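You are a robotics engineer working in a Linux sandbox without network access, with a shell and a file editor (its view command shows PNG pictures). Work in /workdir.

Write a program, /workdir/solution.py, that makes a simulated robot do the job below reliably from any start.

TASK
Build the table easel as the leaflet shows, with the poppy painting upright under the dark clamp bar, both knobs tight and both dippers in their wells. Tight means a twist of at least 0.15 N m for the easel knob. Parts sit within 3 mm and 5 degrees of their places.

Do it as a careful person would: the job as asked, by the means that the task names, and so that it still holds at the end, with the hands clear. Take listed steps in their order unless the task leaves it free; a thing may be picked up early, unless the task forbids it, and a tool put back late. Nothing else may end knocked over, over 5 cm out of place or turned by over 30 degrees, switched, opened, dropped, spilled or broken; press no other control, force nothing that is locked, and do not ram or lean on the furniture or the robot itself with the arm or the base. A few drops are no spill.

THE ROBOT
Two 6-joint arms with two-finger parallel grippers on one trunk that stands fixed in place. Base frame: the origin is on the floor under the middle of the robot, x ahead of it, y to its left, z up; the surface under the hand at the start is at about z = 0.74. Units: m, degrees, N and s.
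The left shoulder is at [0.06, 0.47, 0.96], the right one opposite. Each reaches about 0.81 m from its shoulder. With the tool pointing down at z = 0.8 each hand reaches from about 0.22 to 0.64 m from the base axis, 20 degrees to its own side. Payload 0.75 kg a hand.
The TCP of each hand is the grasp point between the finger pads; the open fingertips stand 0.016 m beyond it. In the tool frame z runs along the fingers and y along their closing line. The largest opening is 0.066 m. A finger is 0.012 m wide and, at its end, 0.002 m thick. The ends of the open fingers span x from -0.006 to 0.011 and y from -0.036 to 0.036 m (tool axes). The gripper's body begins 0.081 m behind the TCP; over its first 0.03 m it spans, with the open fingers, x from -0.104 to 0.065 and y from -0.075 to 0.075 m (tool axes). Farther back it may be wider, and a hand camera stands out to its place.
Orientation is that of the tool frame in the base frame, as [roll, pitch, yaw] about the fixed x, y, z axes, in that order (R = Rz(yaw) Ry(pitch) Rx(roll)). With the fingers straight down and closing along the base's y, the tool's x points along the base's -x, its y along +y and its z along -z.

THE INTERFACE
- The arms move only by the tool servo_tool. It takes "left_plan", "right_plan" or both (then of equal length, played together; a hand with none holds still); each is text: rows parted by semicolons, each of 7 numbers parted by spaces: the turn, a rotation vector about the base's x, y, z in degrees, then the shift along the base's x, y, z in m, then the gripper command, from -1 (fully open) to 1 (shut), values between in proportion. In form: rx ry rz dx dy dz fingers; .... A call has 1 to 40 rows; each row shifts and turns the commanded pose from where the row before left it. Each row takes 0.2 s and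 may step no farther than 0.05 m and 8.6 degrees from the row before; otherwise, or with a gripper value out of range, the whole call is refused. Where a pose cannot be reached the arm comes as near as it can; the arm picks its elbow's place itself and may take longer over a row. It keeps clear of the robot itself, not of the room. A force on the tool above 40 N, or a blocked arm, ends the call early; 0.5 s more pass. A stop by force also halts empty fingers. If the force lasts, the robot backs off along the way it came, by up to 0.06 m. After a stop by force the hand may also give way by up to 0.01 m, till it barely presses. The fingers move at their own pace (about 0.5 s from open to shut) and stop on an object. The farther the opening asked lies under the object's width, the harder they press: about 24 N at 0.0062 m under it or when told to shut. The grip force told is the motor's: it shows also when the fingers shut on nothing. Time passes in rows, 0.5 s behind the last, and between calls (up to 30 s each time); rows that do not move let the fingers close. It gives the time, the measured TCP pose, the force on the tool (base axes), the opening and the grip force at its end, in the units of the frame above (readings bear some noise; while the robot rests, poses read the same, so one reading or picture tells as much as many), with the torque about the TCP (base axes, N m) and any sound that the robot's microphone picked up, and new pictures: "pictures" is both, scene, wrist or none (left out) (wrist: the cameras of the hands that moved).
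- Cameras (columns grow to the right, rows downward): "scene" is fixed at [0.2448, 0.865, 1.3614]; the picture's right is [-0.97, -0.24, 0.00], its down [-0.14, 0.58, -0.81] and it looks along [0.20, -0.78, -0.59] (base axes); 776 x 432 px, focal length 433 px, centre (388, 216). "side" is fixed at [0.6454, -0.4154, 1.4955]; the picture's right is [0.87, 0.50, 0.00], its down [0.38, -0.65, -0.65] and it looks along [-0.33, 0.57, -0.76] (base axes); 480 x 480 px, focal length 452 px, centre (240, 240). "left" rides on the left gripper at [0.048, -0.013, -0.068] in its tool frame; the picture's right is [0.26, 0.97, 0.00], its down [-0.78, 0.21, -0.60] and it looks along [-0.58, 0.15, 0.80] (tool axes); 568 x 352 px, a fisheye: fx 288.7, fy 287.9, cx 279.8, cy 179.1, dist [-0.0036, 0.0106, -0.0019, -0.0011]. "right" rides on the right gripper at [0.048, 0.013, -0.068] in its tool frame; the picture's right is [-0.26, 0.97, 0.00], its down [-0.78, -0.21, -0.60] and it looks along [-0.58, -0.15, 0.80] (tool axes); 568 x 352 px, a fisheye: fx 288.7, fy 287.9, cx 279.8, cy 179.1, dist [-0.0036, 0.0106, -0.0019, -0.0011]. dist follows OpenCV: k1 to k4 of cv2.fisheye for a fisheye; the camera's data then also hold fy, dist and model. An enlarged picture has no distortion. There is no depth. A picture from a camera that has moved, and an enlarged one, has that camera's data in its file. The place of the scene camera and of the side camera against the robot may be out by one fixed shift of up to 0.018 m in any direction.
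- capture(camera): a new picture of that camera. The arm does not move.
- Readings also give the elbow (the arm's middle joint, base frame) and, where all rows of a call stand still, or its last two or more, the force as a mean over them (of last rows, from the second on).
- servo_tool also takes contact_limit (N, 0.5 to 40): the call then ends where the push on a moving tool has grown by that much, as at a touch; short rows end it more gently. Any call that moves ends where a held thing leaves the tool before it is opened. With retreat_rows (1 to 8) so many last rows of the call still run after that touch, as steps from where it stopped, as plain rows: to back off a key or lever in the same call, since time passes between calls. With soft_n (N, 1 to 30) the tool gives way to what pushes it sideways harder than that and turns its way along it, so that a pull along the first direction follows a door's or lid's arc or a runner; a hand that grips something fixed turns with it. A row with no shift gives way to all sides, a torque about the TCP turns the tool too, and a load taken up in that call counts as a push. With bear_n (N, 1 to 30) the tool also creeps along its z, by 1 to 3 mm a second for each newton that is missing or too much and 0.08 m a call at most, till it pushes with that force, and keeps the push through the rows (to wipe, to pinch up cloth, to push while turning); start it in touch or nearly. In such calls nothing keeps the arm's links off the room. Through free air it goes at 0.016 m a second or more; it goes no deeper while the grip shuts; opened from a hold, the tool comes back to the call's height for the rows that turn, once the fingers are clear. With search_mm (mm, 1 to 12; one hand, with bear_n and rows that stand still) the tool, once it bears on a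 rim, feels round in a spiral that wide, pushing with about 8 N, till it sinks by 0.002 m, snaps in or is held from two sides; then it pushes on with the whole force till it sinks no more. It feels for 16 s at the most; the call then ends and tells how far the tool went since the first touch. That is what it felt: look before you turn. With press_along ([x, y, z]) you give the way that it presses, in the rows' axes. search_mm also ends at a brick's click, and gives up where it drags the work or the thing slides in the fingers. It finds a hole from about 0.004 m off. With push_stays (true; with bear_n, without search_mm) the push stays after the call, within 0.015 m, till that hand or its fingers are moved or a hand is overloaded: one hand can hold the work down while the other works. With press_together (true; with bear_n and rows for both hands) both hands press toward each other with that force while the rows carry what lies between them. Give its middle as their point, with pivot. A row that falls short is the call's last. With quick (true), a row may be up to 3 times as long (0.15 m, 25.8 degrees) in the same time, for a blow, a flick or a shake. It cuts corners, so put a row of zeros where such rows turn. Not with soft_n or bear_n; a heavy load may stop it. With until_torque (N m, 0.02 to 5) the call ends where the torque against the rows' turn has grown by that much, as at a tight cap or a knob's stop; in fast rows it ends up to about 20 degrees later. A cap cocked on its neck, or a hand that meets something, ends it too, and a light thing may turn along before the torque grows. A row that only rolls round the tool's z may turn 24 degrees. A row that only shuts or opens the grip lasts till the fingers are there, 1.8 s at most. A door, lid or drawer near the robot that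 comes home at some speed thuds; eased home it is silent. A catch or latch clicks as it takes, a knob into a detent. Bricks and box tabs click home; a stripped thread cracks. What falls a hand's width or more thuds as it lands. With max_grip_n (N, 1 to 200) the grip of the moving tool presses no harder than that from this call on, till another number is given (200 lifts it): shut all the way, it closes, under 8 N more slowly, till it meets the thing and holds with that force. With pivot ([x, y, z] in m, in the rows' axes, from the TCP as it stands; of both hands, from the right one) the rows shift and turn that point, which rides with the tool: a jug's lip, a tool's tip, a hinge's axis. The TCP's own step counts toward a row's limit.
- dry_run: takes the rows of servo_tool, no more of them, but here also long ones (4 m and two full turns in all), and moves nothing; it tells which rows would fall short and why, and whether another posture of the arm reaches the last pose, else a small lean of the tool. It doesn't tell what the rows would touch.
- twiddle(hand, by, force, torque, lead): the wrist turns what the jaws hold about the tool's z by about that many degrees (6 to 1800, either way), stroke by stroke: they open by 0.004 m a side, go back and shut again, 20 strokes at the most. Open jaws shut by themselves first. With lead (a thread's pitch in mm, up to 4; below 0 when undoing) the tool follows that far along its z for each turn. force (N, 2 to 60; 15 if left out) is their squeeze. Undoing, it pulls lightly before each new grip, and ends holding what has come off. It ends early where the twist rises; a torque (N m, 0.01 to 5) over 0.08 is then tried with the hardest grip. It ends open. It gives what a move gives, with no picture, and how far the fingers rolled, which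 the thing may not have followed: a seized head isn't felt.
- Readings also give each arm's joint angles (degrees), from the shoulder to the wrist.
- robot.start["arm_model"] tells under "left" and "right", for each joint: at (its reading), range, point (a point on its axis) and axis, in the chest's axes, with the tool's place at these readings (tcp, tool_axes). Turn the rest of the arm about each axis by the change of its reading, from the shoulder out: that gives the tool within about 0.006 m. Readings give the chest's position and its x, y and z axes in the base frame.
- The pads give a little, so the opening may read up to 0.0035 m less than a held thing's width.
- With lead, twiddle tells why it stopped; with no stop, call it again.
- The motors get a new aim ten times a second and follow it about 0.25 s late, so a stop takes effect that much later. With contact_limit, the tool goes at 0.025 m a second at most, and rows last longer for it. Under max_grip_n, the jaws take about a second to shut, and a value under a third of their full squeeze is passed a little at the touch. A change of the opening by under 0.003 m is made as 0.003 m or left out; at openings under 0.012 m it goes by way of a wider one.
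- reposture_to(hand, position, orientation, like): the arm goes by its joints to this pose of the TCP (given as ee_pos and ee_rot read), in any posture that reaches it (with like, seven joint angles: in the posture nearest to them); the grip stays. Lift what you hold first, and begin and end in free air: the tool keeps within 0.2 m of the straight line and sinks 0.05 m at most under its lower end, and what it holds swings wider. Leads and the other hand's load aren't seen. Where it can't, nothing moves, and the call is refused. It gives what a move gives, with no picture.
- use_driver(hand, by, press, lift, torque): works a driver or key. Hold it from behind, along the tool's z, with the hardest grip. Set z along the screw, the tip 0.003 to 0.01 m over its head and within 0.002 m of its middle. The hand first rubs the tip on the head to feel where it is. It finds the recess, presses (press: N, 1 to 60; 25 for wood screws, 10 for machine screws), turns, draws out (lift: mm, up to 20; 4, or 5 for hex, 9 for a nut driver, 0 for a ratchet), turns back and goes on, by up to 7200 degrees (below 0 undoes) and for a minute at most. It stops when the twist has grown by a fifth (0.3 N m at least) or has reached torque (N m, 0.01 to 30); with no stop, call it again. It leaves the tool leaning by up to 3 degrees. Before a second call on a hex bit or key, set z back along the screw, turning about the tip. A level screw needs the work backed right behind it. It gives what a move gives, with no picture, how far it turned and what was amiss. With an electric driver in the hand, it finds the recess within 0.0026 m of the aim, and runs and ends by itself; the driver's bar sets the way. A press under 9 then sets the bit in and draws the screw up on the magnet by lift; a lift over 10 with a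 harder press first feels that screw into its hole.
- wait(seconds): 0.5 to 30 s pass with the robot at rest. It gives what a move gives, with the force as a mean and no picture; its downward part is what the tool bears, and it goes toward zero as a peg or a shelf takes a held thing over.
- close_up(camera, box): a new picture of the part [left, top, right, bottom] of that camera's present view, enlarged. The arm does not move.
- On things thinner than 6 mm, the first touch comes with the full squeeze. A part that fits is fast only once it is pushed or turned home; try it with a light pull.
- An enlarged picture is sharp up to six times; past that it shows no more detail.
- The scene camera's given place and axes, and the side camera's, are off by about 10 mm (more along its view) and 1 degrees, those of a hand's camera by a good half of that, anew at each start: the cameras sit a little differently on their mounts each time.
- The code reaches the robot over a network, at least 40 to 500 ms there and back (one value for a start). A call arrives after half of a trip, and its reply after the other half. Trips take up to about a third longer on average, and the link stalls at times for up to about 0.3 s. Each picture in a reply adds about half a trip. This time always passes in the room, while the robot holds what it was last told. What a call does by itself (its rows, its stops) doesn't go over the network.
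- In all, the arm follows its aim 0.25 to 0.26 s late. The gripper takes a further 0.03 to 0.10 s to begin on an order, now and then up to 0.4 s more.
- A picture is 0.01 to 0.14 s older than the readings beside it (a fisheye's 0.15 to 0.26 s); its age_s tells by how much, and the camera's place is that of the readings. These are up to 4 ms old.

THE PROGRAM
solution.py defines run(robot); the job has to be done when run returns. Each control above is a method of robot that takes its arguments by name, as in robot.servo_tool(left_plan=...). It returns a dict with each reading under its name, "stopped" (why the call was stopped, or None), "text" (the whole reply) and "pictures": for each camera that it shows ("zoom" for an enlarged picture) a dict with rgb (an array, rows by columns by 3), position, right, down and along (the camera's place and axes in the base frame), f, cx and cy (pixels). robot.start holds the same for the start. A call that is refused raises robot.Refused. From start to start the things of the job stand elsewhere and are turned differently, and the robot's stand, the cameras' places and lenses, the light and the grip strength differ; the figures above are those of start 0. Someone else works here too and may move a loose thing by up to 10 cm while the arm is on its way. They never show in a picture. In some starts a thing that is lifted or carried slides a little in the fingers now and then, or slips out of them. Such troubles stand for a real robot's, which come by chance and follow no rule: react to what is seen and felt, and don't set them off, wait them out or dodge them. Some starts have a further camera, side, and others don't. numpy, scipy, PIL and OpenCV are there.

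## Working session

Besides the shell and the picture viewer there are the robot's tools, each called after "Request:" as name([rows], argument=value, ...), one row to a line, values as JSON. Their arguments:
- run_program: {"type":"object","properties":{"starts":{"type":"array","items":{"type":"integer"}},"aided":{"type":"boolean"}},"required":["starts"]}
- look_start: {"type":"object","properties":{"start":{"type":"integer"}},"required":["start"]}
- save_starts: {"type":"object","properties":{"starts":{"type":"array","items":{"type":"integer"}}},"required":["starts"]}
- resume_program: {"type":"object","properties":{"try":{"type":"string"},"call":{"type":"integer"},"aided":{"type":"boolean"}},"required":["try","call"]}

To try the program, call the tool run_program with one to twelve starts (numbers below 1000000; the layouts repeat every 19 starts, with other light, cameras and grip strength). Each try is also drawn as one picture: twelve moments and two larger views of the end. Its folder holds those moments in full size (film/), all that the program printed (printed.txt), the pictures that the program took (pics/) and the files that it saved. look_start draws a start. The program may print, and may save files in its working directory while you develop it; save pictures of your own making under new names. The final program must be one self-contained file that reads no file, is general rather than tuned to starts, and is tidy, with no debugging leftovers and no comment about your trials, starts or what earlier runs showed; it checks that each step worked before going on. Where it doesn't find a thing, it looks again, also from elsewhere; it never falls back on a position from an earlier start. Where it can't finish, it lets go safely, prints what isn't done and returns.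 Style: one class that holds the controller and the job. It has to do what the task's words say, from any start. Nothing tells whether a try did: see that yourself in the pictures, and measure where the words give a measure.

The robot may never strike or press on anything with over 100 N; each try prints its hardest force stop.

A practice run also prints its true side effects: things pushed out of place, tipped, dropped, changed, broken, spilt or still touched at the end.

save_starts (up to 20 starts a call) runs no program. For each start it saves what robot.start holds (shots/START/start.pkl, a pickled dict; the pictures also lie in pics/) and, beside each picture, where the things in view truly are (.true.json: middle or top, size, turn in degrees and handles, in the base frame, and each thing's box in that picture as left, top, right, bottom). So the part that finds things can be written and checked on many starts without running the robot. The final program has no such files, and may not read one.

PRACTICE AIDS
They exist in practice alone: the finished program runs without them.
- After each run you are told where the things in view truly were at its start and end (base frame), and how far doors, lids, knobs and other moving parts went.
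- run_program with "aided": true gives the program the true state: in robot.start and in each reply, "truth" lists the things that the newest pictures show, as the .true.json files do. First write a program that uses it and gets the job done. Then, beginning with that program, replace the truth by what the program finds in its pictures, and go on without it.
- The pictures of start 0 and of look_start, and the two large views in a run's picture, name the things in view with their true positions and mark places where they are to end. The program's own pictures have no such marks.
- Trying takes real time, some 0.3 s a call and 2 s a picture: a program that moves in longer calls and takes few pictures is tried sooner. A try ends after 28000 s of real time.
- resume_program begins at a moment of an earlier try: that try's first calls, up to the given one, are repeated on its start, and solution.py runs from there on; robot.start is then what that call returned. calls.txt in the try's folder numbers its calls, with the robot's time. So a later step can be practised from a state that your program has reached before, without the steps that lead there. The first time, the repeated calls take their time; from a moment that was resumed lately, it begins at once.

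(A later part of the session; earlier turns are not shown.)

```bash
cd /workdir; ls; ls dev runs; wc -l dev/*.py; cat dev/kin.py dev/bot.py
```

```text
dev
pics
runs
shots
solution.py
start0
tools
view
dev:
__pycache__
bot.py
cal1.py
cal2.py
cal3.py
cal4.py
caldata.pkl
eyes.pkl
geo.py
geo2.pkl
geo2.py
geo3.pkl
geo3.py
kin.py
lab.py
layouts.py
mounts.pkl
reach.py
shapefit.py
shapes.py
shapes_p.py
tv.py
vision.py

runs:
002_start5
003_start10
004_start0
005_start11
006_start10
006_start11
006_start8
   58 dev/bot.py
   32 dev/cal1.py
   23 dev/cal2.py
   29 dev/cal3.py
   20 dev/cal4.py
   28 dev/geo.py
   17 dev/geo2.py
   19 dev/geo3.py
   52 dev/kin.py
   46 dev/lab.py
   13 dev/layouts.py
   34 dev/reach.py
   36 dev/shapefit.py
   30 dev/shapes.py
   29 dev/shapes_p.py
   11 dev/tv.py
  165 dev/vision.py
  642 total
import numpy as np, cv2
from scipy.spatial.transform import Rotation as Rot
D=np.pi/180
def unit(v):
    v=np.asarray(v,float); return v/np.linalg.norm(v)
def rot(v): return cv2.Rodrigues(np.asarray(v,float))[0]
def rvec(R): return Rot.from_matrix(R).as_rotvec()
def rx(a): c,s=np.cos(a*D),np.sin(a*D); return np.array([[1,0,0],[0,c,-s],[0,s,c]])
def ry(a): c,s=np.cos(a*D),np.sin(a*D); return np.array([[c,0,s],[0,1,0],[-s,0,c]])
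def rz(a): c,s=np.cos(a*D),np.sin(a*D); return np.array([[c,-s,0],[s,c,0],[0,0,1]])
def pose(R=None,p=(0,0,0)):
    T=np.eye(4)
    if R is not None: T[:3,:3]=R
    T[:3,3]=p; return T
def inv(T): return pose(T[:3,:3].T,-T[:3,:3].T@T[:3,3])
def apply(T,P): return np.asarray(P)@T[:3,:3].T+T[:3,3]
SIGN={'right':1,'left':-1}
SH={'right':np.array([.06,-.47,.96]),'left':np.array([.06,.47,.96])}
LO=np.array([-175,-104,2,-175,-105,-175.]);HI=np.array([175,70,178,175,126,175.])
L1=np.hypot(.06,.3);L2=.3;L3=.1997;A1=np.degrees(np.arctan2(.06,.3))
def fk(h,q):
    s=SIGN[h]; R=rz(s*q[0])
    e=SH[h]+R@ry(q[1])@[.06,0,.3]
    F=R@ry(q[1]+q[2]); w=e+F[:,2]*L2
    T=F@rz(s*q[3])@ry(q[4])@rz(s*q[5])
    return pose(T,w+T[:,2]*L3)
def ik(h,T):
    s=SIGN[h]; w=T[:3,3]-T[:3,2]*L3-SH[h]
    d=np.linalg.norm(w)
    c=(d*d-L1*L1-L2*L2)/(2*L1*L2)
    if abs(c)>1: return []
    bend=np.degrees(np.arccos(c)); az=np.degrees(np.arctan2(w[1],w[0]))
    up=np.degrees(np.arctan2(np.hypot(w[0],w[1]),w[2])-np.arctan2(L2*np.sin(bend*D),L1+L2*c))
    q2=up-A1; q3=bend+A1
    W=(rz(az)@ry(q2+q3)).T@T[:3,:3]
    out=[]
    for f in (1,-1):
        q5=f*np.degrees(np.arccos(np.clip(W[2,2],-1,1)))
        q4=np.degrees(np.arctan2(f*W[1,2],f*W[0,2])); q6=np.degrees(np.arctan2(f*W[2,1],-f*W[2,0]))
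        q=np.array([s*az,q2,q3,s*q4,q5,s*q6])
        if np.all(q>=LO) and np.all(q<=HI): out.append(q)
    return out
def reading(r,h): return pose(Rot.from_euler('xyz',r[h+'_ee_rot'],degrees=True).as_matrix(),r[h+'_ee_pos'])
def joints(r,h): return np.delete(np.array(r[h+'_joint angles'],float),2)
def campose(p): return pose(np.c_[p['right'],p['down'],p['along']],p['position'])
def project(p,P,T=None):
    Q=apply(inv(campose(p) if T is None else T),P); Q=np.atleast_2d(Q)
    if p.get('model')=='fisheye':
        r=np.hypot(Q[:,0],Q[:,1])+1e-12; th=np.arctan2(r,Q[:,2]); k=p['dist']
        td=th*(1+k[0]*th**2+k[1]*th**4+k[2]*th**6+k[3]*th**8)
        return np.c_[p['cx']+p['f']*td*Q[:,0]/r,p['cy']+p['fy']*td*Q[:,1]/r]
    return np.c_[p['cx']+p['f']*Q[:,0]/Q[:,2],p['cy']+p['f']*Q[:,1]/Q[:,2]]
import pickle
from kin import *
from PIL import Image
class Bot:
    def __init__(s,robot):
        s.r=robot; s.last=robot.start; s.n=0
        s.cmd={h:reading(s.last,h) for h in SIGN}; s.g={h:-1 for h in SIGN}
        s.cams=dict(robot.start['pictures'])
        s.mount={h:inv(s.cmd[h])@campose(s.cams[h]) for h in SIGN}
    def rows(s,h,Ts,**kw):
        for i in range(0,len(Ts),40):
            rows=[]
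            for T in Ts[i:i+40]:
                C=s.cmd[h]; rows.append(' '.join('%.6f'%x for x in [*(rvec(T[:3,:3]@C[:3,:3].T)/D),*(T[:3,3]-C[:3,3]),s.g[h]])); s.cmd[h]=T
            s.last=s.r.servo_tool(**{h+'_plan':';'.join(rows)},**kw)
            if s.last['stopped']: print('stopped',s.last['stopped']); break
        return s.last
    def line(s,h,T,step=.03,ang=7,**kw):
        C=s.cmd[h]; w=rvec(T[:3,:3]@C[:3,:3].T); d=T[:3,3]-C[:3,3]
        n=max(1,int(np.ceil(max(np.linalg.norm(d)/step,np.linalg.norm(w)/D/ang))))
        return s.rows(h,[pose(rot(w*k/n)@C[:3,:3],C[:3,3]+d*k/n) for k in range(1,n+1)],**kw)
    def jmove(s,h,q):
        q0=min(ik(h,s.cmd[h]),key=lambda a:np.abs(a-joints(s.last,h)).sum())
        Ts=[];C=s.cmd[h];prev=C
        for t in np.linspace(0,1,400)[1:]:
            T=fk(h,q0+(q-q0)*t)
            if np.linalg.norm(T[:3,3]-C[:3,3])>.035 or np.linalg.norm(rvec(T[:3,:3]@C[:3,:3].T))>7.5*D: Ts.append(prev);C=prev
            prev=T
        Ts.append(prev)
        return s.rows(h,Ts)
    def grip(s,h,g):
        s.g[h]=g; return s.rows(h,[s.cmd[h]]*2)
    def zoom(s,cam,P,name,margin=1.1):
        c=s.cams[cam]
        T=reading(s.last,cam)@s.mount[cam] if cam in SIGN else None
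        uv=project(c,P,T); H,W=c['rgb'].shape[:2]
        m=(uv.max(0)+uv.min(0))/2; e=(uv.max(0)-uv.min(0))/2*margin+6
        b=[int(max(0,m[0]-e[0])),int(max(0,m[1]-e[1])),int(min(W,m[0]+e[0])),int(min(H,m[1]+e[1]))]
        if b[2]-b[0]<10 or b[3]-b[1]<10: return
        r=s.r.close_up(camera=cam,box=b); p=r['pictures']['zoom']; return s.save(p,cam,name)
    def shot(s,cam,name):
        return s.save(s.r.capture(camera=cam)['pictures'][cam],cam,name)
    def save(s,p,cam,name):
        s.n+=1
        p=dict(p); p['cam']=cam; p['state']={k:v for k,v in s.last.items() if k not in('pictures','text','arm_model')}
        pickle.dump(p,open('%03d_%s_%s.pkl'%(s.n,cam,name),'wb')); Image.fromarray(p['rgb']).save('%03d_%s_%s.png'%(s.n,cam,name)); return p
    def view_q(s,h,eye,target,minz=.86):
        best=None; z=unit(np.subtract(target,eye)); x=unit(np.cross(z,[0.3,0.1,1])); R=np.c_[x,np.cross(z,x),z]
        qc=joints(s.last,h)
        for a in range(0,360,10):
            T=pose(R@rz(a),eye)@inv(s.mount[h])
            pts=apply(T,[[x,y,zz] for x in(-.104,.065) for y in(-.075,.075) for zz in(-.081,-.15)]+[[0,.036,.016],[0,-.036,.016]])
            if pts[:,2].min()<minz: continue
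            for q in ik(h,T):
                if q[4]<15 or q[2]<25: continue
                c=np.abs(q-qc).sum()+abs(q[3])
                if best is None or c<best[0]: best=(c,q)
```

```bash
cd /workdir; cat dev/vision.py dev/shapes.py
```

```text
from types import SimpleNamespace as Record
from scipy.ndimage import gaussian_filter1d
from scipy.spatial import ConvexHull
from kin import *
MM=.001
ANY,WOOD,BOARD,BLACK=range(4)

def planes(points):
    eq=ConvexHull(points).equations
    return eq[np.sort(np.unique(eq.round(5),axis=0,return_index=True)[1])]

def rect(x0,x1,y0,y1,z): return np.array([[x0,y0,z],[x1,y0,z],[x1,y1,z],[x0,y1,z]],float)
def circle(x,y,r,z,n=16):
    a=np.arange(n)*2*np.pi/n
    return np.c_[x+r*np.cos(a),y+r*np.sin(a),np.full(n,z)]

def prism(rings,material=WOOD,bevel=0.,skip=()):
    """Convex solid through the rings (counter-clockwise, bottom to top; mm), with its edges."""
    rings=np.array(rings,float); nxt=np.roll(rings,-1,1); n=rings.shape[1]
    side=np.cross(nxt[:-1]-rings[:-1],rings[1:]-rings[:-1]); side/=np.linalg.norm(side,axis=2,keepdims=True)
    cap=lambda r: unit(np.cross(r[1]-r[0],r[2]-r[1]))
    faces=np.concatenate([[[-cap(rings[0])]*n],side,[[cap(rings[-1])]*n]])
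    edges=[(rings[i,k],nxt[i,k],faces[i,k],faces[i+1,k],bevel,material) for i in range(len(rings)) for k in range(n) if (i,k) not in skip]
    edges+=[(rings[i,k],rings[i+1,k],side[i,k-1],side[i,k],bevel,material) for i in range(len(side)) for k in range(n) if k not in skip]
    return Record(solids=[rings.reshape(-1,3)],edges=edges,tubes=[])
def box(x0,x1,y0,y1,z0,z1,material=WOOD,bevel=0.,skip=()):
    return prism([rect(x0,x1,y0,y1,z0),rect(x0,x1,y0,y1,z1)],material,bevel,skip)
def mouth(ring,material=WOOD):
    up=unit(np.cross(ring[1]-ring[0],ring[2]-ring[1]))
    return Record(solids=[],tubes=[],edges=[(a,b,up,unit(np.cross(up,b-a)),0.,material) for a,b in zip(ring,np.roll(ring,-1,0))])
def hoop(x,y,r,z,up,inward,material=WOOD,n=24):
    a=np.arange(n)*2*np.pi/n; out=np.c_[np.cos(a),np.sin(a),0*a]; t=np.c_[-np.sin(a),np.cos(a),0*a]*.01
    return Record(solids=[],tubes=[],edges=[(p-d,p+d,np.array([0,0,up]),-o if inward else o,0.,material) for p,d,o in zip(out*r+[x,y,z],t,out)])
def tube(r,z0,z1,material,ends=True):
    parts=[Record(solids=[np.r_[circle(0,0,r-.2,z0,8),circle(0,0,r-.2,z1,8)]],edges=[],tubes=[(r,z0,z1,material)])]
    return join(parts+([hoop(0,0,r,z0,-1,False,material),hoop(0,0,r,z1,1,False,material)] if ends else []))
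def bulk(points): return Record(solids=[np.array(points,float)],edges=[],tubes=[])
def join(parts): return Record(**{k:sum((getattr(p,k) for p in parts),[]) for k in('solids','edges','tubes')})
def moved(part,T):
    R=T[:3,:3]
    return Record(solids=[apply(T,s) for s in part.solids],tubes=[],edges=[(apply(T,a),apply(T,b),R@m,R@n,r,k) for a,b,m,n,r,k in part.edges])
def shape(parts,step=4.,counts=None):
    s=join(parts); rows=[]; cs=[]
    for i,(a,b,m,n,r,k) in enumerate(s.edges):
        L=np.linalg.norm(b-a); c=counts[i] if counts else int(np.clip(np.sqrt(L*10)/step*1.3,1,24)); cs.append(c)
        for t in (np.arange(c)+.75)/(c+.5): rows.append(np.r_[(a+(b-a)*t)*MM,(b-a)/L,m,n,r*MM,k])
    return Record(samples=np.array(rows).reshape(-1,14),tubes=s.tubes,corners=[p*MM for p in s.solids],solids=[planes(p*MM) for p in s.solids],counts=cs)

def node(name,T,parent=None,shape=None): return Record(name=name,T=np.array(T),parent=parent,shape=shape)
def world(n): return n.T if n.parent is None else world(n.parent)@n.T
def chain(n): return [] if n is None else [n]+chain(n.parent)
def twist(x): return pose(rot(x[:3]),x[3:])
def play(turn=0,shift=0,pivot=(0,0,0)):
    """Columns: the twists (one standard deviation each; degrees, mm) by which a pose may be off."""
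    w=np.diag(np.broadcast_to(turn,3)*D); v=np.diag(np.broadcast_to(shift,3)*MM)
    L=np.r_[np.c_[w,np.cross(pivot,w)],np.c_[0*v,v]].T
    return L[:,np.abs(L).sum(0)>0]

def view(picture,eye,white=(0,0)):
    g=np.log(picture['rgb'].astype(np.float32)+20)
    f=np.dstack([g.mean(2),g[...,0]-g[...,2]-white[0],g[...,0]-g[...,1]-white[1]]).astype(np.float32)
    return Record(lens=picture,eye=eye,features=f,size=f.shape[1::-1])
def lens(p,Q):
    if p.get('model')=='fisheye':
        r=np.hypot(Q[...,0],Q[...,1])+1e-12; t=np.arctan2(r,Q[...,2]); k=p['dist']
        s=t*(1+k[0]*t**2+k[1]*t**4+k[2]*t**6+k[3]*t**8)/r
        return np.stack([p['cx']+p['f']*s*Q[...,0],p['cy']+p['fy']*s*Q[...,1]],-1)
    return np.array([p['cx'],p['cy']])+p['f']*Q[...,:2]/np.maximum(Q[...,2:],1e-6)

def hidden(P,eye,bodies):
    out=np.zeros(len(P),bool)
    for b in bodies:
        T=inv(world(b)); p=apply(T,P); e=apply(T,eye)
        for eq in b.shape.solids:
            a=p@eq[:,:3].T+eq[:,3]; c=eq[:,:3]@e+eq[:,3]
            t=a/np.where(np.abs(a-c)<1e-12,1e-12,a-c)
            enter=np.where(a>0,np.where(c>0,2,t),0).max(1); leave=np.where((a<=0)&(c>0),t,1).min(1)
            out|=enter<leave
    return out

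def outline(body,v,blockers):
    """The body's edge points that the view shows: place, tangent, outward normal (world), kind."""
    T=world(body); C=world(v.eye); e=apply(inv(T),C[:3,3]); S=body.shape.samples
    P,t,m,n,r=S[:,:3],S[:,3:6],S[:,6:9],S[:,9:12],S[:,12:13]
    ray=e-P; ray/=np.linalg.norm(ray,axis=1,keepdims=True)
    a,b=(m*ray).sum(1),(n*ray).sum(1); hi,lo=np.maximum(a,b),np.minimum(a,b)
    out=np.cross(t,ray); out/=np.linalg.norm(out,axis=1,keepdims=True)+1e-9; out*=np.where((out*(m+n)).sum(1)<0,-1,1)[:,None]
    mid=(m+n)/np.linalg.norm(m+n,axis=1,keepdims=True); rim=lo<=0
    keep=(hi>.02)&(rim|(lo>.12))&(np.abs((t*ray).sum(1))<.97); ids=np.flatnonzero(keep)
    Q=P+r*(np.where(rim[:,None],out,mid)-m-n)
    Q,lift,t,out,rim,kind=Q[keep],(P+.4*MM*mid)[keep],t[keep],out[keep],rim[keep],S[keep,13]
    for radius,z0,z1,material in body.shape.tubes:
        d=np.hypot(e[0],e[1])
        if d>max(2*radius*MM,.2*abs(e[2])):
            for a in np.arctan2(e[1],e[0])+np.array([1,-1])*np.arccos(radius*MM/d):
                o=np.array([np.cos(a),np.sin(a),0]); p=(o*radius+np.outer(np.linspace(z0+1,z1-1,6),[0,0,1]))*MM
                Q,lift,t,out=np.r_[Q,p],np.r_[lift,p+.4*MM*o],np.r_[t,[[0,0,1]]*6],np.r_[out,[o]*6]
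                rim,kind,ids=np.r_[rim,[True]*6],np.r_[kind,[material]*6],np.r_[ids,[-1]*6]
    Qc=apply(inv(C)@T,Q); uv=lens(v.lens,Qc)
    keep=(Qc[:,2]>.01)&np.all((uv>4)&(uv<np.array(v.size)-4),1)
    keep[keep]=~hidden(apply(T,lift[keep]),C[:3,3],blockers)
    R=T[:3,:3]
    return Record(P=apply(T,Q[keep]),t=t[keep]@R.T,out=out[keep]@R.T,rim=rim[keep],kind=kind[keep].astype(int),ids=ids[keep])

def ramp(x,a,b): return np.clip((x-a)/(b-a),0,1)
def materials(f):
    l,c=f[...,0],f[...,1]
    return np.stack([np.ones_like(l),ramp(c,.06,.22),ramp(c,0,-.08),ramp(l,5,4.5)*ramp(c,.25,.12)])

def edge_hits(v,o,reach,K=5):
    """Searches the picture across each edge point; gives offsets (px) and strengths of the edges found."""
    C=world(v.eye); Q=apply(inv(C),o.P); R=C[:3,:3]; uv=lens(v.lens,Q); n=len(Q)
    G=np.stack([(lens(v.lens,Q+1e-5*R[k])-uv)/1e-5 for k in range(3)],2)
    t=np.einsum('nij,nj->ni',G,o.t); t/=np.linalg.norm(t,axis=1,keepdims=True)
    m=t[:,::-1]*[1,-1]; g=np.einsum('ni,nij->nj',m,G); flip=np.where((g*o.out).sum(1)<0,-1,1)[:,None]
    m,g=m*flip,g*flip; scale=np.linalg.norm(g,axis=1)
    half=int(np.clip(reach*np.median(scale),4,110))+4; s=np.arange(-half,half+1)
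    xy=(uv[:,None]+s[None,:,None]*m[:,None]-.5).astype(np.float32); t=t[:,None].astype(np.float32)
    f=sum(cv2.remap(v.features,xy+k*t,None,cv2.INTER_LINEAR,borderMode=cv2.BORDER_REPLICATE) for k in(-2.5,-1.2,0,1.2,2.5))/5
    d=gaussian_filter1d(f,.9,axis=1,order=1,mode='nearest')
    e=np.sqrt(d[...,0]**2+2*d[...,1]**2+2*d[...,2]**2)
    like=materials(f)[o.kind,np.arange(n)]
    inner,outer=like[:,:-6],like[:,6:]
    inner=np.maximum(inner,like[:,1:-5]); fits=np.where(o.rim[:,None],inner,np.minimum(inner,np.maximum(outer,like[:,5:-1])))
    a,b,c=e[:,2:-4],e[:,3:-3],e[:,4:-2]
    strength=np.where((b>a)&(b>=c),b*b/(b*b+.03**2)*(.1+.9*fits),0)
    best=np.argsort(-strength*np.exp(-.5*(s[3:-3]/half)**2),axis=1)[:,:K]; pick=lambda x: np.take_along_axis(x,best,1)
    a,b,c=pick(a),pick(b),pick(c)
    return Record(uv=uv,m=m,g=g,scale=scale,offset=s[3:-3][best]+.5*(a-c)/np.minimum(a-2*b+c,-1e-9)*(pick(strength)>0),strength=pick(strength))

def fit(views,bodies,free,blockers,reach=6*MM,starts=1,rng=np.random.default_rng(0)):
    """Moves the free nodes (node, play) till the bodies' edges lie on those of the views."""
    ends=np.cumsum([0]+[L.shape[1] for _,L in free]); z=np.zeros(ends[-1]); home=[n.T.copy() for n,_ in free]
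    for stage,(span,fine) in enumerate([(reach,max(reach/8,.6*MM)),(max(reach/3,2.5*MM),.4*MM),(1.5*MM,.25*MM),(1.2*MM,.25*MM)]):
        groups=[]
        for v in views:
            for b in bodies:
                o=outline(b,v,blockers)
                if len(o.P)<4: continue
                h=edge_hits(v,o,span); J=np.zeros((len(o.P),len(z)))
                for (n,L),i,j in zip(free,ends,ends[1:]):
                    sign=any(n is c for c in chain(b))-any(n is c for c in chain(v.eye))
                    if sign:
                        T=world(n); g=h.g@T[:3,:3]
                        J[:,i:j]=sign*np.c_[np.cross(apply(inv(T),o.P),g),g]@L
                groups.append(Record(view=v,body=b,o=o,J=J,**vars(h)))
        if not groups: return Record(groups=[],z=z,cov=np.eye(len(z)),score=0)
        J,offset,strength,scale=(np.concatenate([getattr(g,k) for g in groups]) for k in('J','offset','strength','scale'))
        noise=(.6*MM*scale)**2+1
        dz=np.zeros((starts if stage==0 else 1,len(z))); dz[1:]=rng.normal(size=dz[1:].shape)
        for sigma in np.geomspace(span/(3 if len(dz)==1 else 5),fine,10):
            px=np.maximum(sigma*scale,.8)[:,None]
            r=offset-(dz@J.T)[...,None]; w=strength*np.exp(-.5*(r/px)**2); total=w.sum(2)+.15
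            W=w.sum(2)/total/noise; pull=(w*r).sum(2)/total/noise
            H=(J.T*W[:,None])@J+np.eye(len(z))
            dz+=np.linalg.solve(H,(pull@J-z-dz)[...,None])[...,0]
        score=np.log(total/.15).sum(1)-((z+dz)**2).sum(1); k=np.argmax(score); z=z+dz[k]
        for (n,L),T,i,j in zip(free,home,ends,ends[1:]): n.T=T@twist(L@z[i:j])
    for g,hit,res,wt in zip(groups,*(np.split(x,np.cumsum([len(g.J) for g in groups])[:-1]) for x in(w[k].max(1),(w[k]*r[k]).sum(1)/(w[k].sum(1)+1e-9),W[k]))):
        g.hit,g.res,g.wt=hit,res,wt
    return Record(groups=groups,z=z,cov=np.linalg.inv(H[k]),score=score[k])

def match(result,body=None,v=None):
    hit=np.concatenate([[]]+[g.hit for g in result.groups if (body is None or g.body is body) and (v is None or g.view is v)])
    return (hit>.2).sum(),(hit>.2).mean() if len(hit) else 0.
from vision import *
TABLE=.74
LEAN=10.
def socket_mouth(side): return pose(rx(-LEAN),np.array([75*side,12.4,63.1])*MM)
def finger_parts(side,g=None):
    g=g or Record(x0=-.45,x1=9.5,y0=0,y1=1.6,z=16,X0=-18.1,X1=19.5,Y0=4.96,Y1=23.9)
    ring=lambda x0,x1,y0,y1,z: rect(x0,x1,*sorted([side*y0,side*y1]),z)
    return [prism([ring(g.X0,g.X1,g.Y0,g.Y1,-34),ring(g.x0,g.x1,g.y0,g.y1,g.z)],BLACK,skip=[(0,k) for k in range(4)]),
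            bulk(np.r_[ring(-22,21,4,23,-34.5),ring(-31,32,5,26,-48),ring(-31,32,6,26,-60),ring(-22,22,6,26,-76)])]
def make_shapes():
    square=lambda h,z,x=0: rect(x-h,x+h,-h,h,z)
    under=[(0,k) for k in range(4)]; over=[(1,k) for k in range(4)]
    base=[box(-91,91,-105,-44.2,2,22),box(-59,59,71.7,97.8,2,17.5,bevel=1,skip=[(0,1),(0,3),(1,1),(1,3),0,1,2,3])]
    for s in(-1,1):
        T=socket_mouth(s); T[:3,3]/=MM
        base+=[box(75*s-16,75*s+16,-44.2,104.6,2,22,bevel=1,skip=[(0,0),(1,0),0,1]),hoop(35*s,-74.2,21.55,22,1,True),
               moved(join([box(-15.6,15.6,-15.6,15.6,-50,0,bevel=1),mouth(square(8.15,0))]),T)]
    slab=box(-120,120,-160,160,2,9,BOARD,1)
    parts=dict(base=base,
      post=[prism([square(6,0),square(8,4),square(8,235),square(5.5,240)]),tube(3,241,257,ANY,False)],
      head=[box(-92,92,-12,12,0,14,bevel=1)]+[hoop(75*s,0,3.75,14,1,True,n=12) for s in(-1,1)],
      ledge=[box(-110,110,-30,16.2,0,14,bevel=1,skip=[(1,0)]),box(-110,110,-30,-16.2,14,21.8,bevel=1,skip=under)]+[mouth(square(8.7,14,75*s)) for s in(-1,1)],
      clamp=[box(-95,95,-24,16.2,0,19.8,bevel=1),box(-25,25,-24,-16,-7,0,bevel=1,skip=over)]+[mouth(square(8.7,19.8,75*s)) for s in(-1,1)],
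      boardR=[slab,box(-50,50,122.6,147.4,9,39,bevel=1,skip=under)]+[box(40*s-5.2,40*s+5.2,-65.2,59.6,9,25.2,bevel=1,skip=under) for s in(-1,1)],
      boardL=[slab]+[box(-110,49,60*s-5.2,60*s+5.2,9,25.2,bevel=1,skip=under) for s in(-1,1)],
      knob=[tube(13.8,1.7,17.2,BLACK)],
      dipper=[tube(20,0,38,ANY,False),hoop(0,0,21,39.5,1,False,ANY),hoop(0,0,20,0,-1,False,ANY)],
      painting=[box(-100,100,-2,2,0,150,ANY)],
      fingerA=finger_parts(1),fingerB=finger_parts(-1))
    return {k:shape(v) for k,v in parts.items()}
```

```bash
cd /workdir; cat dev/lab.py dev/layouts.py dev/cal3.py dev/cal4.py dev/reach.py; cat solution.py; ls shots/0 shots/0/pics; cat shots/0/pics/*scene*.true.json | head -c 3500
```

```text
import pickle,sys,cv2,numpy as np
sys.path.insert(0,'/workdir/dev')
from kin import *
def load(f): return pickle.load(open(f,'rb'))
def grid(p,out,scale=2,crop=None):
    im=cv2.cvtColor(p['rgb'],cv2.COLOR_RGB2BGR)
    im=cv2.resize(im,None,fx=scale,fy=scale,interpolation=cv2.INTER_CUBIC)
    cv2.imwrite(out,im)
def backz(p,uv,z,T=None):
    T=campose(p) if T is None else T
    d=T[:3,:3]@np.array([(uv[0]-p['cx'])/p['f'],(uv[1]-p['cy'])/p['f'],1.])
    return T[:3,3]+d*(z-T[2,3])/d[2]
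def topview(p,z,T0,half,mm=4,T=None):
    n=int(2*half*1000*mm); g=(np.arange(n)-n/2+.5)/1000/mm
    X,Y=np.meshgrid(g,-g); P=apply(T0,np.c_[X.ravel(),Y.ravel(),np.full(X.size,z)])
    uv=project(p,P,T).astype(np.float32).reshape(n,n,2)-.5
    im=cv2.remap(cv2.cvtColor(p['rgb'],cv2.COLOR_RGB2BGR),uv[...,0],uv[...,1],cv2.INTER_CUBIC)
    for k in range(-int(half*100),int(half*100)+1):
        c=int(n/2+k*10*mm)
        o=im.copy(); cv2.line(o,(c,0),(c,n),(255,0,0),1); cv2.line(o,(0,c),(n,c),(255,0,0),1); im=cv2.addWeighted(o,.5 if k%5==0 else .2,im,.5 if k%5==0 else .8,0)
        if k%2==0: cv2.putText(im,str(k*10),(c+1,10),0,.35,(0,0,255),1); cv2.putText(im,str(-k*10),(0,c-1),0,.35,(0,0,255),1)
    return im
def draw(res,v,scale=1.):
    im=cv2.cvtColor(v.lens['rgb'],cv2.COLOR_RGB2BGR); im=cv2.resize(im,None,fx=scale,fy=scale,interpolation=cv2.INTER_CUBIC)
    for g in res.groups:
        if g.view is v:
            for u,h in zip(g.uv,g.hit):
                cv2.circle(im,tuple(int(x) for x in (u*scale-.5)*16),18,(0,200,0) if h>.2 else (0,0,255),-1,cv2.LINE_AA,4)
    return im
def truth_bodies(truth,S):
    from vision import node
    out=[]
    for t in truth:
        n=t['name']; c=np.array(t['centre']); R=rz(t.get('yaw',0)); fl=lambda z,o=(0,0,0): pose(R,[c[0],c[1],z])@pose(None,o)
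        if 'base' in n: k,T='base',fl(.74)
        elif 'board' in n: k,T=('boardR' if t['size'][2]>.03 else 'boardL'),fl(.74)
        elif 'post' in n: k,T='post',fl(c[2])@pose(rx(-90))@pose(None,[0,0,-.13])
        elif 'head' in n: k,T='head',fl(c[2]-.007)
        elif 'ledge' in n: k,T='ledge',fl(c[2]-.011,[0,.007,0])
        elif 'clamp' in n: k,T='clamp',fl(c[2]-.0063,[0,.004,0])
        elif 'knob' in n: k,T='knob',fl(c[2]-.009)
        elif 'dipper' in n: k,T='dipper',fl(c[2]-.02)
        elif 'poppy' in n: k,T='painting',fl(c[2]-.075)
        else: continue
        out.append(node(k,T,None,S[k])); out[-1].truth=t
    return out
import json
from lab import *
def truth(i):
    T={}
    for c in ['scene','side','left','right']:
        try:
            for t in json.load(open(f'/workdir/shots/{i}/pics/000_{c}.true.json'))['things']: T[(t['name'],tuple(t['centre']))]=t
        except FileNotFoundError: pass
    L=list(T.values())
    if not any('board' in t['name'] and t['size'][2]<.03 for t in L):
        h=[t for t in L if 'head' in t['name']][0]; c=np.array(h['centre'])+rz(h['yaw'])@[0,.02,0]
        L.append(dict(name='easel parts board',centre=[c[0],c[1],.752],size=[.24,.32,.025],yaw=h['yaw']-90))
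    return L
from lab import *
from scipy.optimize import least_squares
data=pickle.load(open('caldata.pkl','rb'))
np.set_printoptions(suppress=True,linewidth=200,precision=2)
def axes(h,q):
    s=SIGN[h]; R=rz(s*q[0]); e=SH[h]+R@ry(q[1])@[.06,0,.3]; F=R@ry(q[1]+q[2]); w=e+F[:,2]*L2; G=F@rz(s*q[3]); T=G@ry(q[4])
    return np.array([[0,0,s],R[:,1],R[:,1],s*F[:,2],G[:,1],s*T[:,2]]),np.array([SH[h],SH[h],e,w,w,w]),e,w,T
def grav(h,q):
    a,p,e,w,T=axes(h,q); ms=[(.8,(SH[h]+e)/2+(e-SH[h])*.2,1),(.75,(e+w)/2+(w-e)*.1,2),(.75,w+T[:,2]*.085,4)]
    return np.array([sum(np.cross(c-p[j],[0,0,-9.8*m])@a[j] for m,c,k in ms if k>=j) for j in range(6)])
if __name__=='__main__':
 for st,rows in data.items():
  for h in SIGN:
    R=[r for r in rows if r[0]==h]
    Q=[min(ik(h,r[2]),key=lambda q:abs(q-r[1]).sum()) for r in R]; G=[grav(h,q) for q in Q]
    def res(x,mode):
        out=[]
        for r,q,g in zip(R,Q,G):
            dq=x[:6].copy()
            if mode>=2: dq=dq+x[18:24]*g
            if mode>=3: dq=dq+x[24:30]*np.tanh(g/.1)
            T=fk(h,q+dq)
            if mode>=1: T=pose(None,SH[h])@pose(rot(x[6:9]*D),x[9:12]*.001)@pose(None,-SH[h])@T@pose(rot(x[12:15]*D),x[15:18]*.001)
            E=inv(T)@r[3]; out+=[*(rvec(E[:3,:3])/D*3),*(E[:3,3]*1000)]
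        return np.r_[out,x*.2]
    for mode in range(4):
        s=least_squares(res,np.zeros(30),args=(mode,)); e=s.fun[:-30].reshape(-1,6)
        print(st,h,mode,'rms deg',np.sqrt((e[:,:3]**2).mean(0))/3,'mm',np.sqrt((e[:,3:]**2).mean(0)))
        if mode in(0,2): print('     ',s.x[:6] if mode==0 else s.x[:24].reshape(4,6).round(2).tolist())
from cal3 import *
for st,h in((8,'right'),(11,'left'),(10,'left')):
    R=[r for r in data[st] if r[0]==h]
    Q=[min(ik(h,r[2]),key=lambda q:abs(q-r[1]).sum()) for r in R]; G=[grav(h,q) for q in Q]
    dirs=[np.sign(b-a) for a,b in zip([Q[0]]+Q,Q)]
    def res(x,mode):
        out=[]
        for r,q,g,d in zip(R,Q,G,dirs):
            dq=x[:6].copy()
            if mode==1: dq+=x[18:24]*d
            if mode==2: dq+=x[18:24]*q*D
            if mode==3: dq+=x[18:24]*np.sin(q*D)+x[24:30]*np.cos(q*D)
            if mode==4: dq+=x[18:24]*np.tanh(g/.03)+x[24:30]*g
            T=pose(None,SH[h])@pose(rot(x[6:9]*D),x[9:12]*.001)@pose(None,-SH[h])@fk(h,q+dq)@pose(rot(x[12:15]*D),x[15:18]*.001)
            E=inv(T)@r[3]; out+=[*(rvec(E[:3,:3])/D*3),*(E[:3,3]*1000)]
        return np.r_[out,x*.2]
    for mode in range(5):
        s=least_squares(res,np.zeros(30),args=(mode,)); e=s.fun[:-30].reshape(-1,6)
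        print(st,h,mode,'rms deg',np.sqrt((e[:,:3]**2).mean(0))/3,'mm',np.sqrt((e[:,3:]**2).mean(0)),s.x[18:] if mode else '')
        if mode==0 and st==8: print(np.c_[np.array(Q).round(),e/[3,3,3,1,1,1],np.array(G)[:,3:5]])
from layouts import *
from shapes import *
S=make_shapes()
def slack(h,T):
    w=T[...,:3,3]-T[...,:3,2]*L3-SH[h]; return .598-np.linalg.norm(w,axis=-1)
def grip(p,tilt): return pose(ry(tilt)@rx(180),np.array(p)*MM)
E=socket_mouth(0)
def ops(B):
    o={}
    o['ledge']=np.max([np.minimum(slack('right',B@E@grip([95,-7,235],t)),slack('right',B@E@grip([95,-7,10],t))) for t in(45,55)],0)
    o['paint']=np.max([slack('right',B@E@grip([90,-10,170],t)) for t in(45,60)],0)
    o['clamp']=np.max([slack('right',B@E@grip([20,-4,240],t)) for t in(30,45)],0)
    o['head']=np.max([slack('left',B@E@grip([-20*np.sign(-t),0,235],t)) for t in(-45,-30,0,30,45)],0)
    k={h:[slack(h,B@E@grip([75*s,0,235],0)) for s in(1,-1)] for h in SIGN}
    o['knobL']=np.minimum(*k['left']); o['knobAny']=np.minimum(*np.maximum(k['left'],k['right']))
    return o
for i in range(19):
    bs=truth_bodies(truth(i),S); g=lambda n:[b for b in bs if b.name==n][0]
    bl,br=g('boardL').T,g('boardR').T; edge=round((bl[0,3]-.205)/.05)*.05
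    ring=np.r_[[[x,y,0] for x in(-.091,.091) for y in np.linspace(-.105,.105,8)],[[x,y,0] for y in(-.105,.105) for x in np.linspace(-.091,.091,8)]]
    c=[]
    for yaw in range(-180,180,10):
        for x in np.arange(edge+.09,edge+.2,.01):
            for y in np.arange(br[1,3]+.19,bl[1,3]-.19,.005):
                B=pose(rz(yaw),[x,y,.74]); P=apply(B,ring)
                if P[:,0].min()<edge-.005: continue
                if min((np.abs(apply(inv(b),P)[:,:2])-[.12,.16]).max(1).min() for b in(bl,br))<.006: continue
                c.append(B)
    c=np.array(c); o=ops(c); f=lambda B:'(%.2f %.2f %4d)'%(B[0,3],B[1,3],np.degrees(np.arctan2(B[1,0],B[0,0])))
    build=np.min([o[k] for k in('ledge','paint','clamp','head')],0); nom=np.abs(c[:,1,0]+1)<.07
    out='%2d edge %.2f gap %.3f..%.3f '%(i,edge,br[1,3]+.12,bl[1,3]-.12)
    for n,s in(('buildNom',np.where(nom,build,-1)),('build',build),('allL',np.minimum(build,o['knobL'])),('allAny',np.minimum(build,o['knobAny'])),('kL',o['knobL']),('kAny',o['knobAny'])):
        out+=' %s %4d%s'%(n,1000*s.max(),f(c[s.argmax()]))
    print(out)
import sys; sys.path.insert(0,'/workdir/dev')
from bot import *
def ball(c,r): return np.array(c)+r*np.r_[np.eye(3),-np.eye(3)]
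def run(robot):
    b=Bot(robot)
    pickle.dump(robot.start['truth'],open('truth.pk','wb'))
    rng=np.random.default_rng(1)
    T={t['name']+str(i):t for i,t in enumerate(robot.start['truth'])}
    def get(n): return [np.array(t['centre']) for k,t in T.items() if n in k]
    base=get('base')[0]
    home={h:joints(b.last,h) for h in SIGN}
    for h in SIGN:
        for g in (-1,-.3,.4,1):
            b.grip(h,g); b.save(robot.close_up(camera=h,box=[90,40,470,340])['pictures']['zoom'],h,'fing')
        b.grip(h,-1)
    if abs(base[1]+.088)<.002:
        h='right'; c=b.cams['scene']['position']; p=np.array([.45,-.36,1.02]); a=unit(c-p)
        z=unit(np.array([0,0,-1.])+a*a[2])
        for x in (a,np.cross(a,z)):
            for s in(1,-1):
                Tt=pose(np.c_[s*x,np.cross(z,s*x),z],p+z*.07); qs=ik(h,Tt)
                if qs:
                    b.jmove(h,qs[0]); b.rows(h,[b.cmd[h]]*2); print(np.round(qs[0]))
                    b.zoom('scene',ball(apply(Tt,[0,0,-.1]),.125),'body',1); b.zoom('scene',ball(apply(Tt,[0,0,-.025]),.05),'tips',1)
        b.jmove(h,home[h])
    b.jmove('right',np.array([0,0,80,0,90,0.]))
    for h in ('left','right'):
        tg=(get('head')[0] if h=='left' else get('ledge')[0]); n=0
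        while n<22:
            t=tg+(base-tg)*rng.uniform(0,1); d=unit([*rng.uniform(-1,1,2),.9])
            z=-d; x=unit(np.cross(z,rng.normal(size=3))); Tt=pose(np.c_[x,np.cross(z,x),z],t+d*rng.uniform(.28,.36))@inv(b.mount[h])
            qs=[q for q in ik(h,Tt) if q[4]>10 and q[2]>20 and abs(q[3])<110 and abs(q[5])<150]
            if not qs or Tt[2,3]<.96 or Tt[0,3]>.55 or Tt[2,2]>0: continue
            q0=joints(b.last,h)
            if min(fk(h,q0+(qs[0]-q0)*u)[2,3] for u in np.linspace(0,1,10))<.95 or max(fk(h,q0+(qs[0]-q0)*u)[0,3] for u in np.linspace(0,1,10))>.58: continue
            b.jmove(h,qs[0]); b.rows(h,[b.cmd[h]]*2); b.shot(h,'cal'); n+=1
        b.jmove(h,np.array([0,0,80,0,90,0.]))
shots/0:
pics
start.pkl

shots/0/pics:
000_left.json
000_left.png
000_left.true.json
000_right.json
000_right.png
000_right.true.json
000_scene.json
000_scene.png
000_scene.true.json
000_side.json
000_side.png
000_side.true.json
{"time_s": 0.0, "things": [{"name": "easel base", "centre": [0.443, 0.13, 0.773], "size": [0.182, 0.21, 0.066], "yaw": -85.0, "tilt": 0, "foot_top_z": [0.74, 0.806], "box": [327, 191, 432, 268]}, {"name": "easel post", "centre": [0.405, 0.495, 0.773], "size": [0.016, 0.016, 0.26], "yaw": -90.0, "tilt": 90, "foot_top_z": [0.765, 0.781], "box": [271, 347, 431, 392]}, {"name": "water dipper", "centre": [0.284, -0.076, 0.769], "size": [0.043, 0.042, 0.04], "yaw": -92.0, "tilt": 0, "foot_top_z": [0.749, 0.789], "box": [455, 176, 473, 197]}, {"name": "easel post", "centre": [0.405, 0.445, 0.773], "size": [0.016, 0.016, 0.26], "yaw": -90.0, "tilt": 90, "foot_top_z": [0.765, 0.781], "box": [284, 324, 436, 364]}, {"name": "water dipper", "centre": [0.281, -0.166, 0.769], "size": [0.043, 0.042, 0.04], "yaw": -92.0, "tilt": 0, "foot_top_z": [0.749, 0.789],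 "box": [459, 159, 477, 178]}, {"name": "easel ledge", "centre": [0.356, -0.123, 0.776], "size": [0.22, 0.046, 0.022], "yaw": -92.0, "tilt": 0, "foot_top_z": [0.765, 0.787], "box": [421, 150, 453, 199]}, {"name": "poppy painting", "centre": [0.533, -0.128, 0.824], "size": [0.2, 0.004, 0.15], "yaw": -92.0, "tilt": 0, "foot_top_z": [0.749, 0.899], "box": [360, 107, 385, 191]}, {"name": "easel clamp bar", "centre": [0.475, -0.118, 0.764], "size": [0.19, 0.04, 0.027], "yaw": -82.0, "tilt": 27, "foot_top_z": [0.743, 0.785], "box": [381, 149, 404, 193]}, {"name": "easel head rail", "centre": [0.405, 0.385, 0.772], "size": [0.184, 0.024, 0.014], "yaw": 0.0, "tilt": 0, "foot_top_z": [0.765, 0.779], "box": [316, 299, 420, 332]}, {"name": "easel knob", "centre": [0.456, 0.314, 0.758], "size": [0.028, 0.028, 0.018], "yaw": -57.0, "tilt": 0, "foot_top_z": [0.749, 0.767], "box": [345, 279, 360, 295]}, {"name": "easel knob", "centre": [0.517, 0.289, 0.758], "size": [0.028, 0.028, 0.018], "yaw": 86.0, "tilt": 0, "foot_top_z": [0.749, 0.767], "box": [320, 266, 335, 281]}, {"name": "easel parts board", "centre": [0.405, 0.405, 0.752], "size": [0.24, 0.32, 0.025], "yaw": -90.0, "tilt": 0, "foot_top_z": [0.74, 0.765], "box": [250, 272, 463, 419]}, {"name": "easel parts board", "centre": [0.398, -0.125, 0.759], "size": [0.24, 0.32, 0.039], "yaw": -92.0, "tilt": 0, "foot_top_z": [0.74, 0.779], "box": [352, 152, 486, 215]}, {"name": "easel leaflet", "centre": [0.714, 0.2, 0.873], "size": [0.42, 0.193, 0.265], "yaw": -96.0, "tilt": 0, "foot_top_z": [0.74, 1.005], "box": [126, 91, 338, 317]}]}
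```

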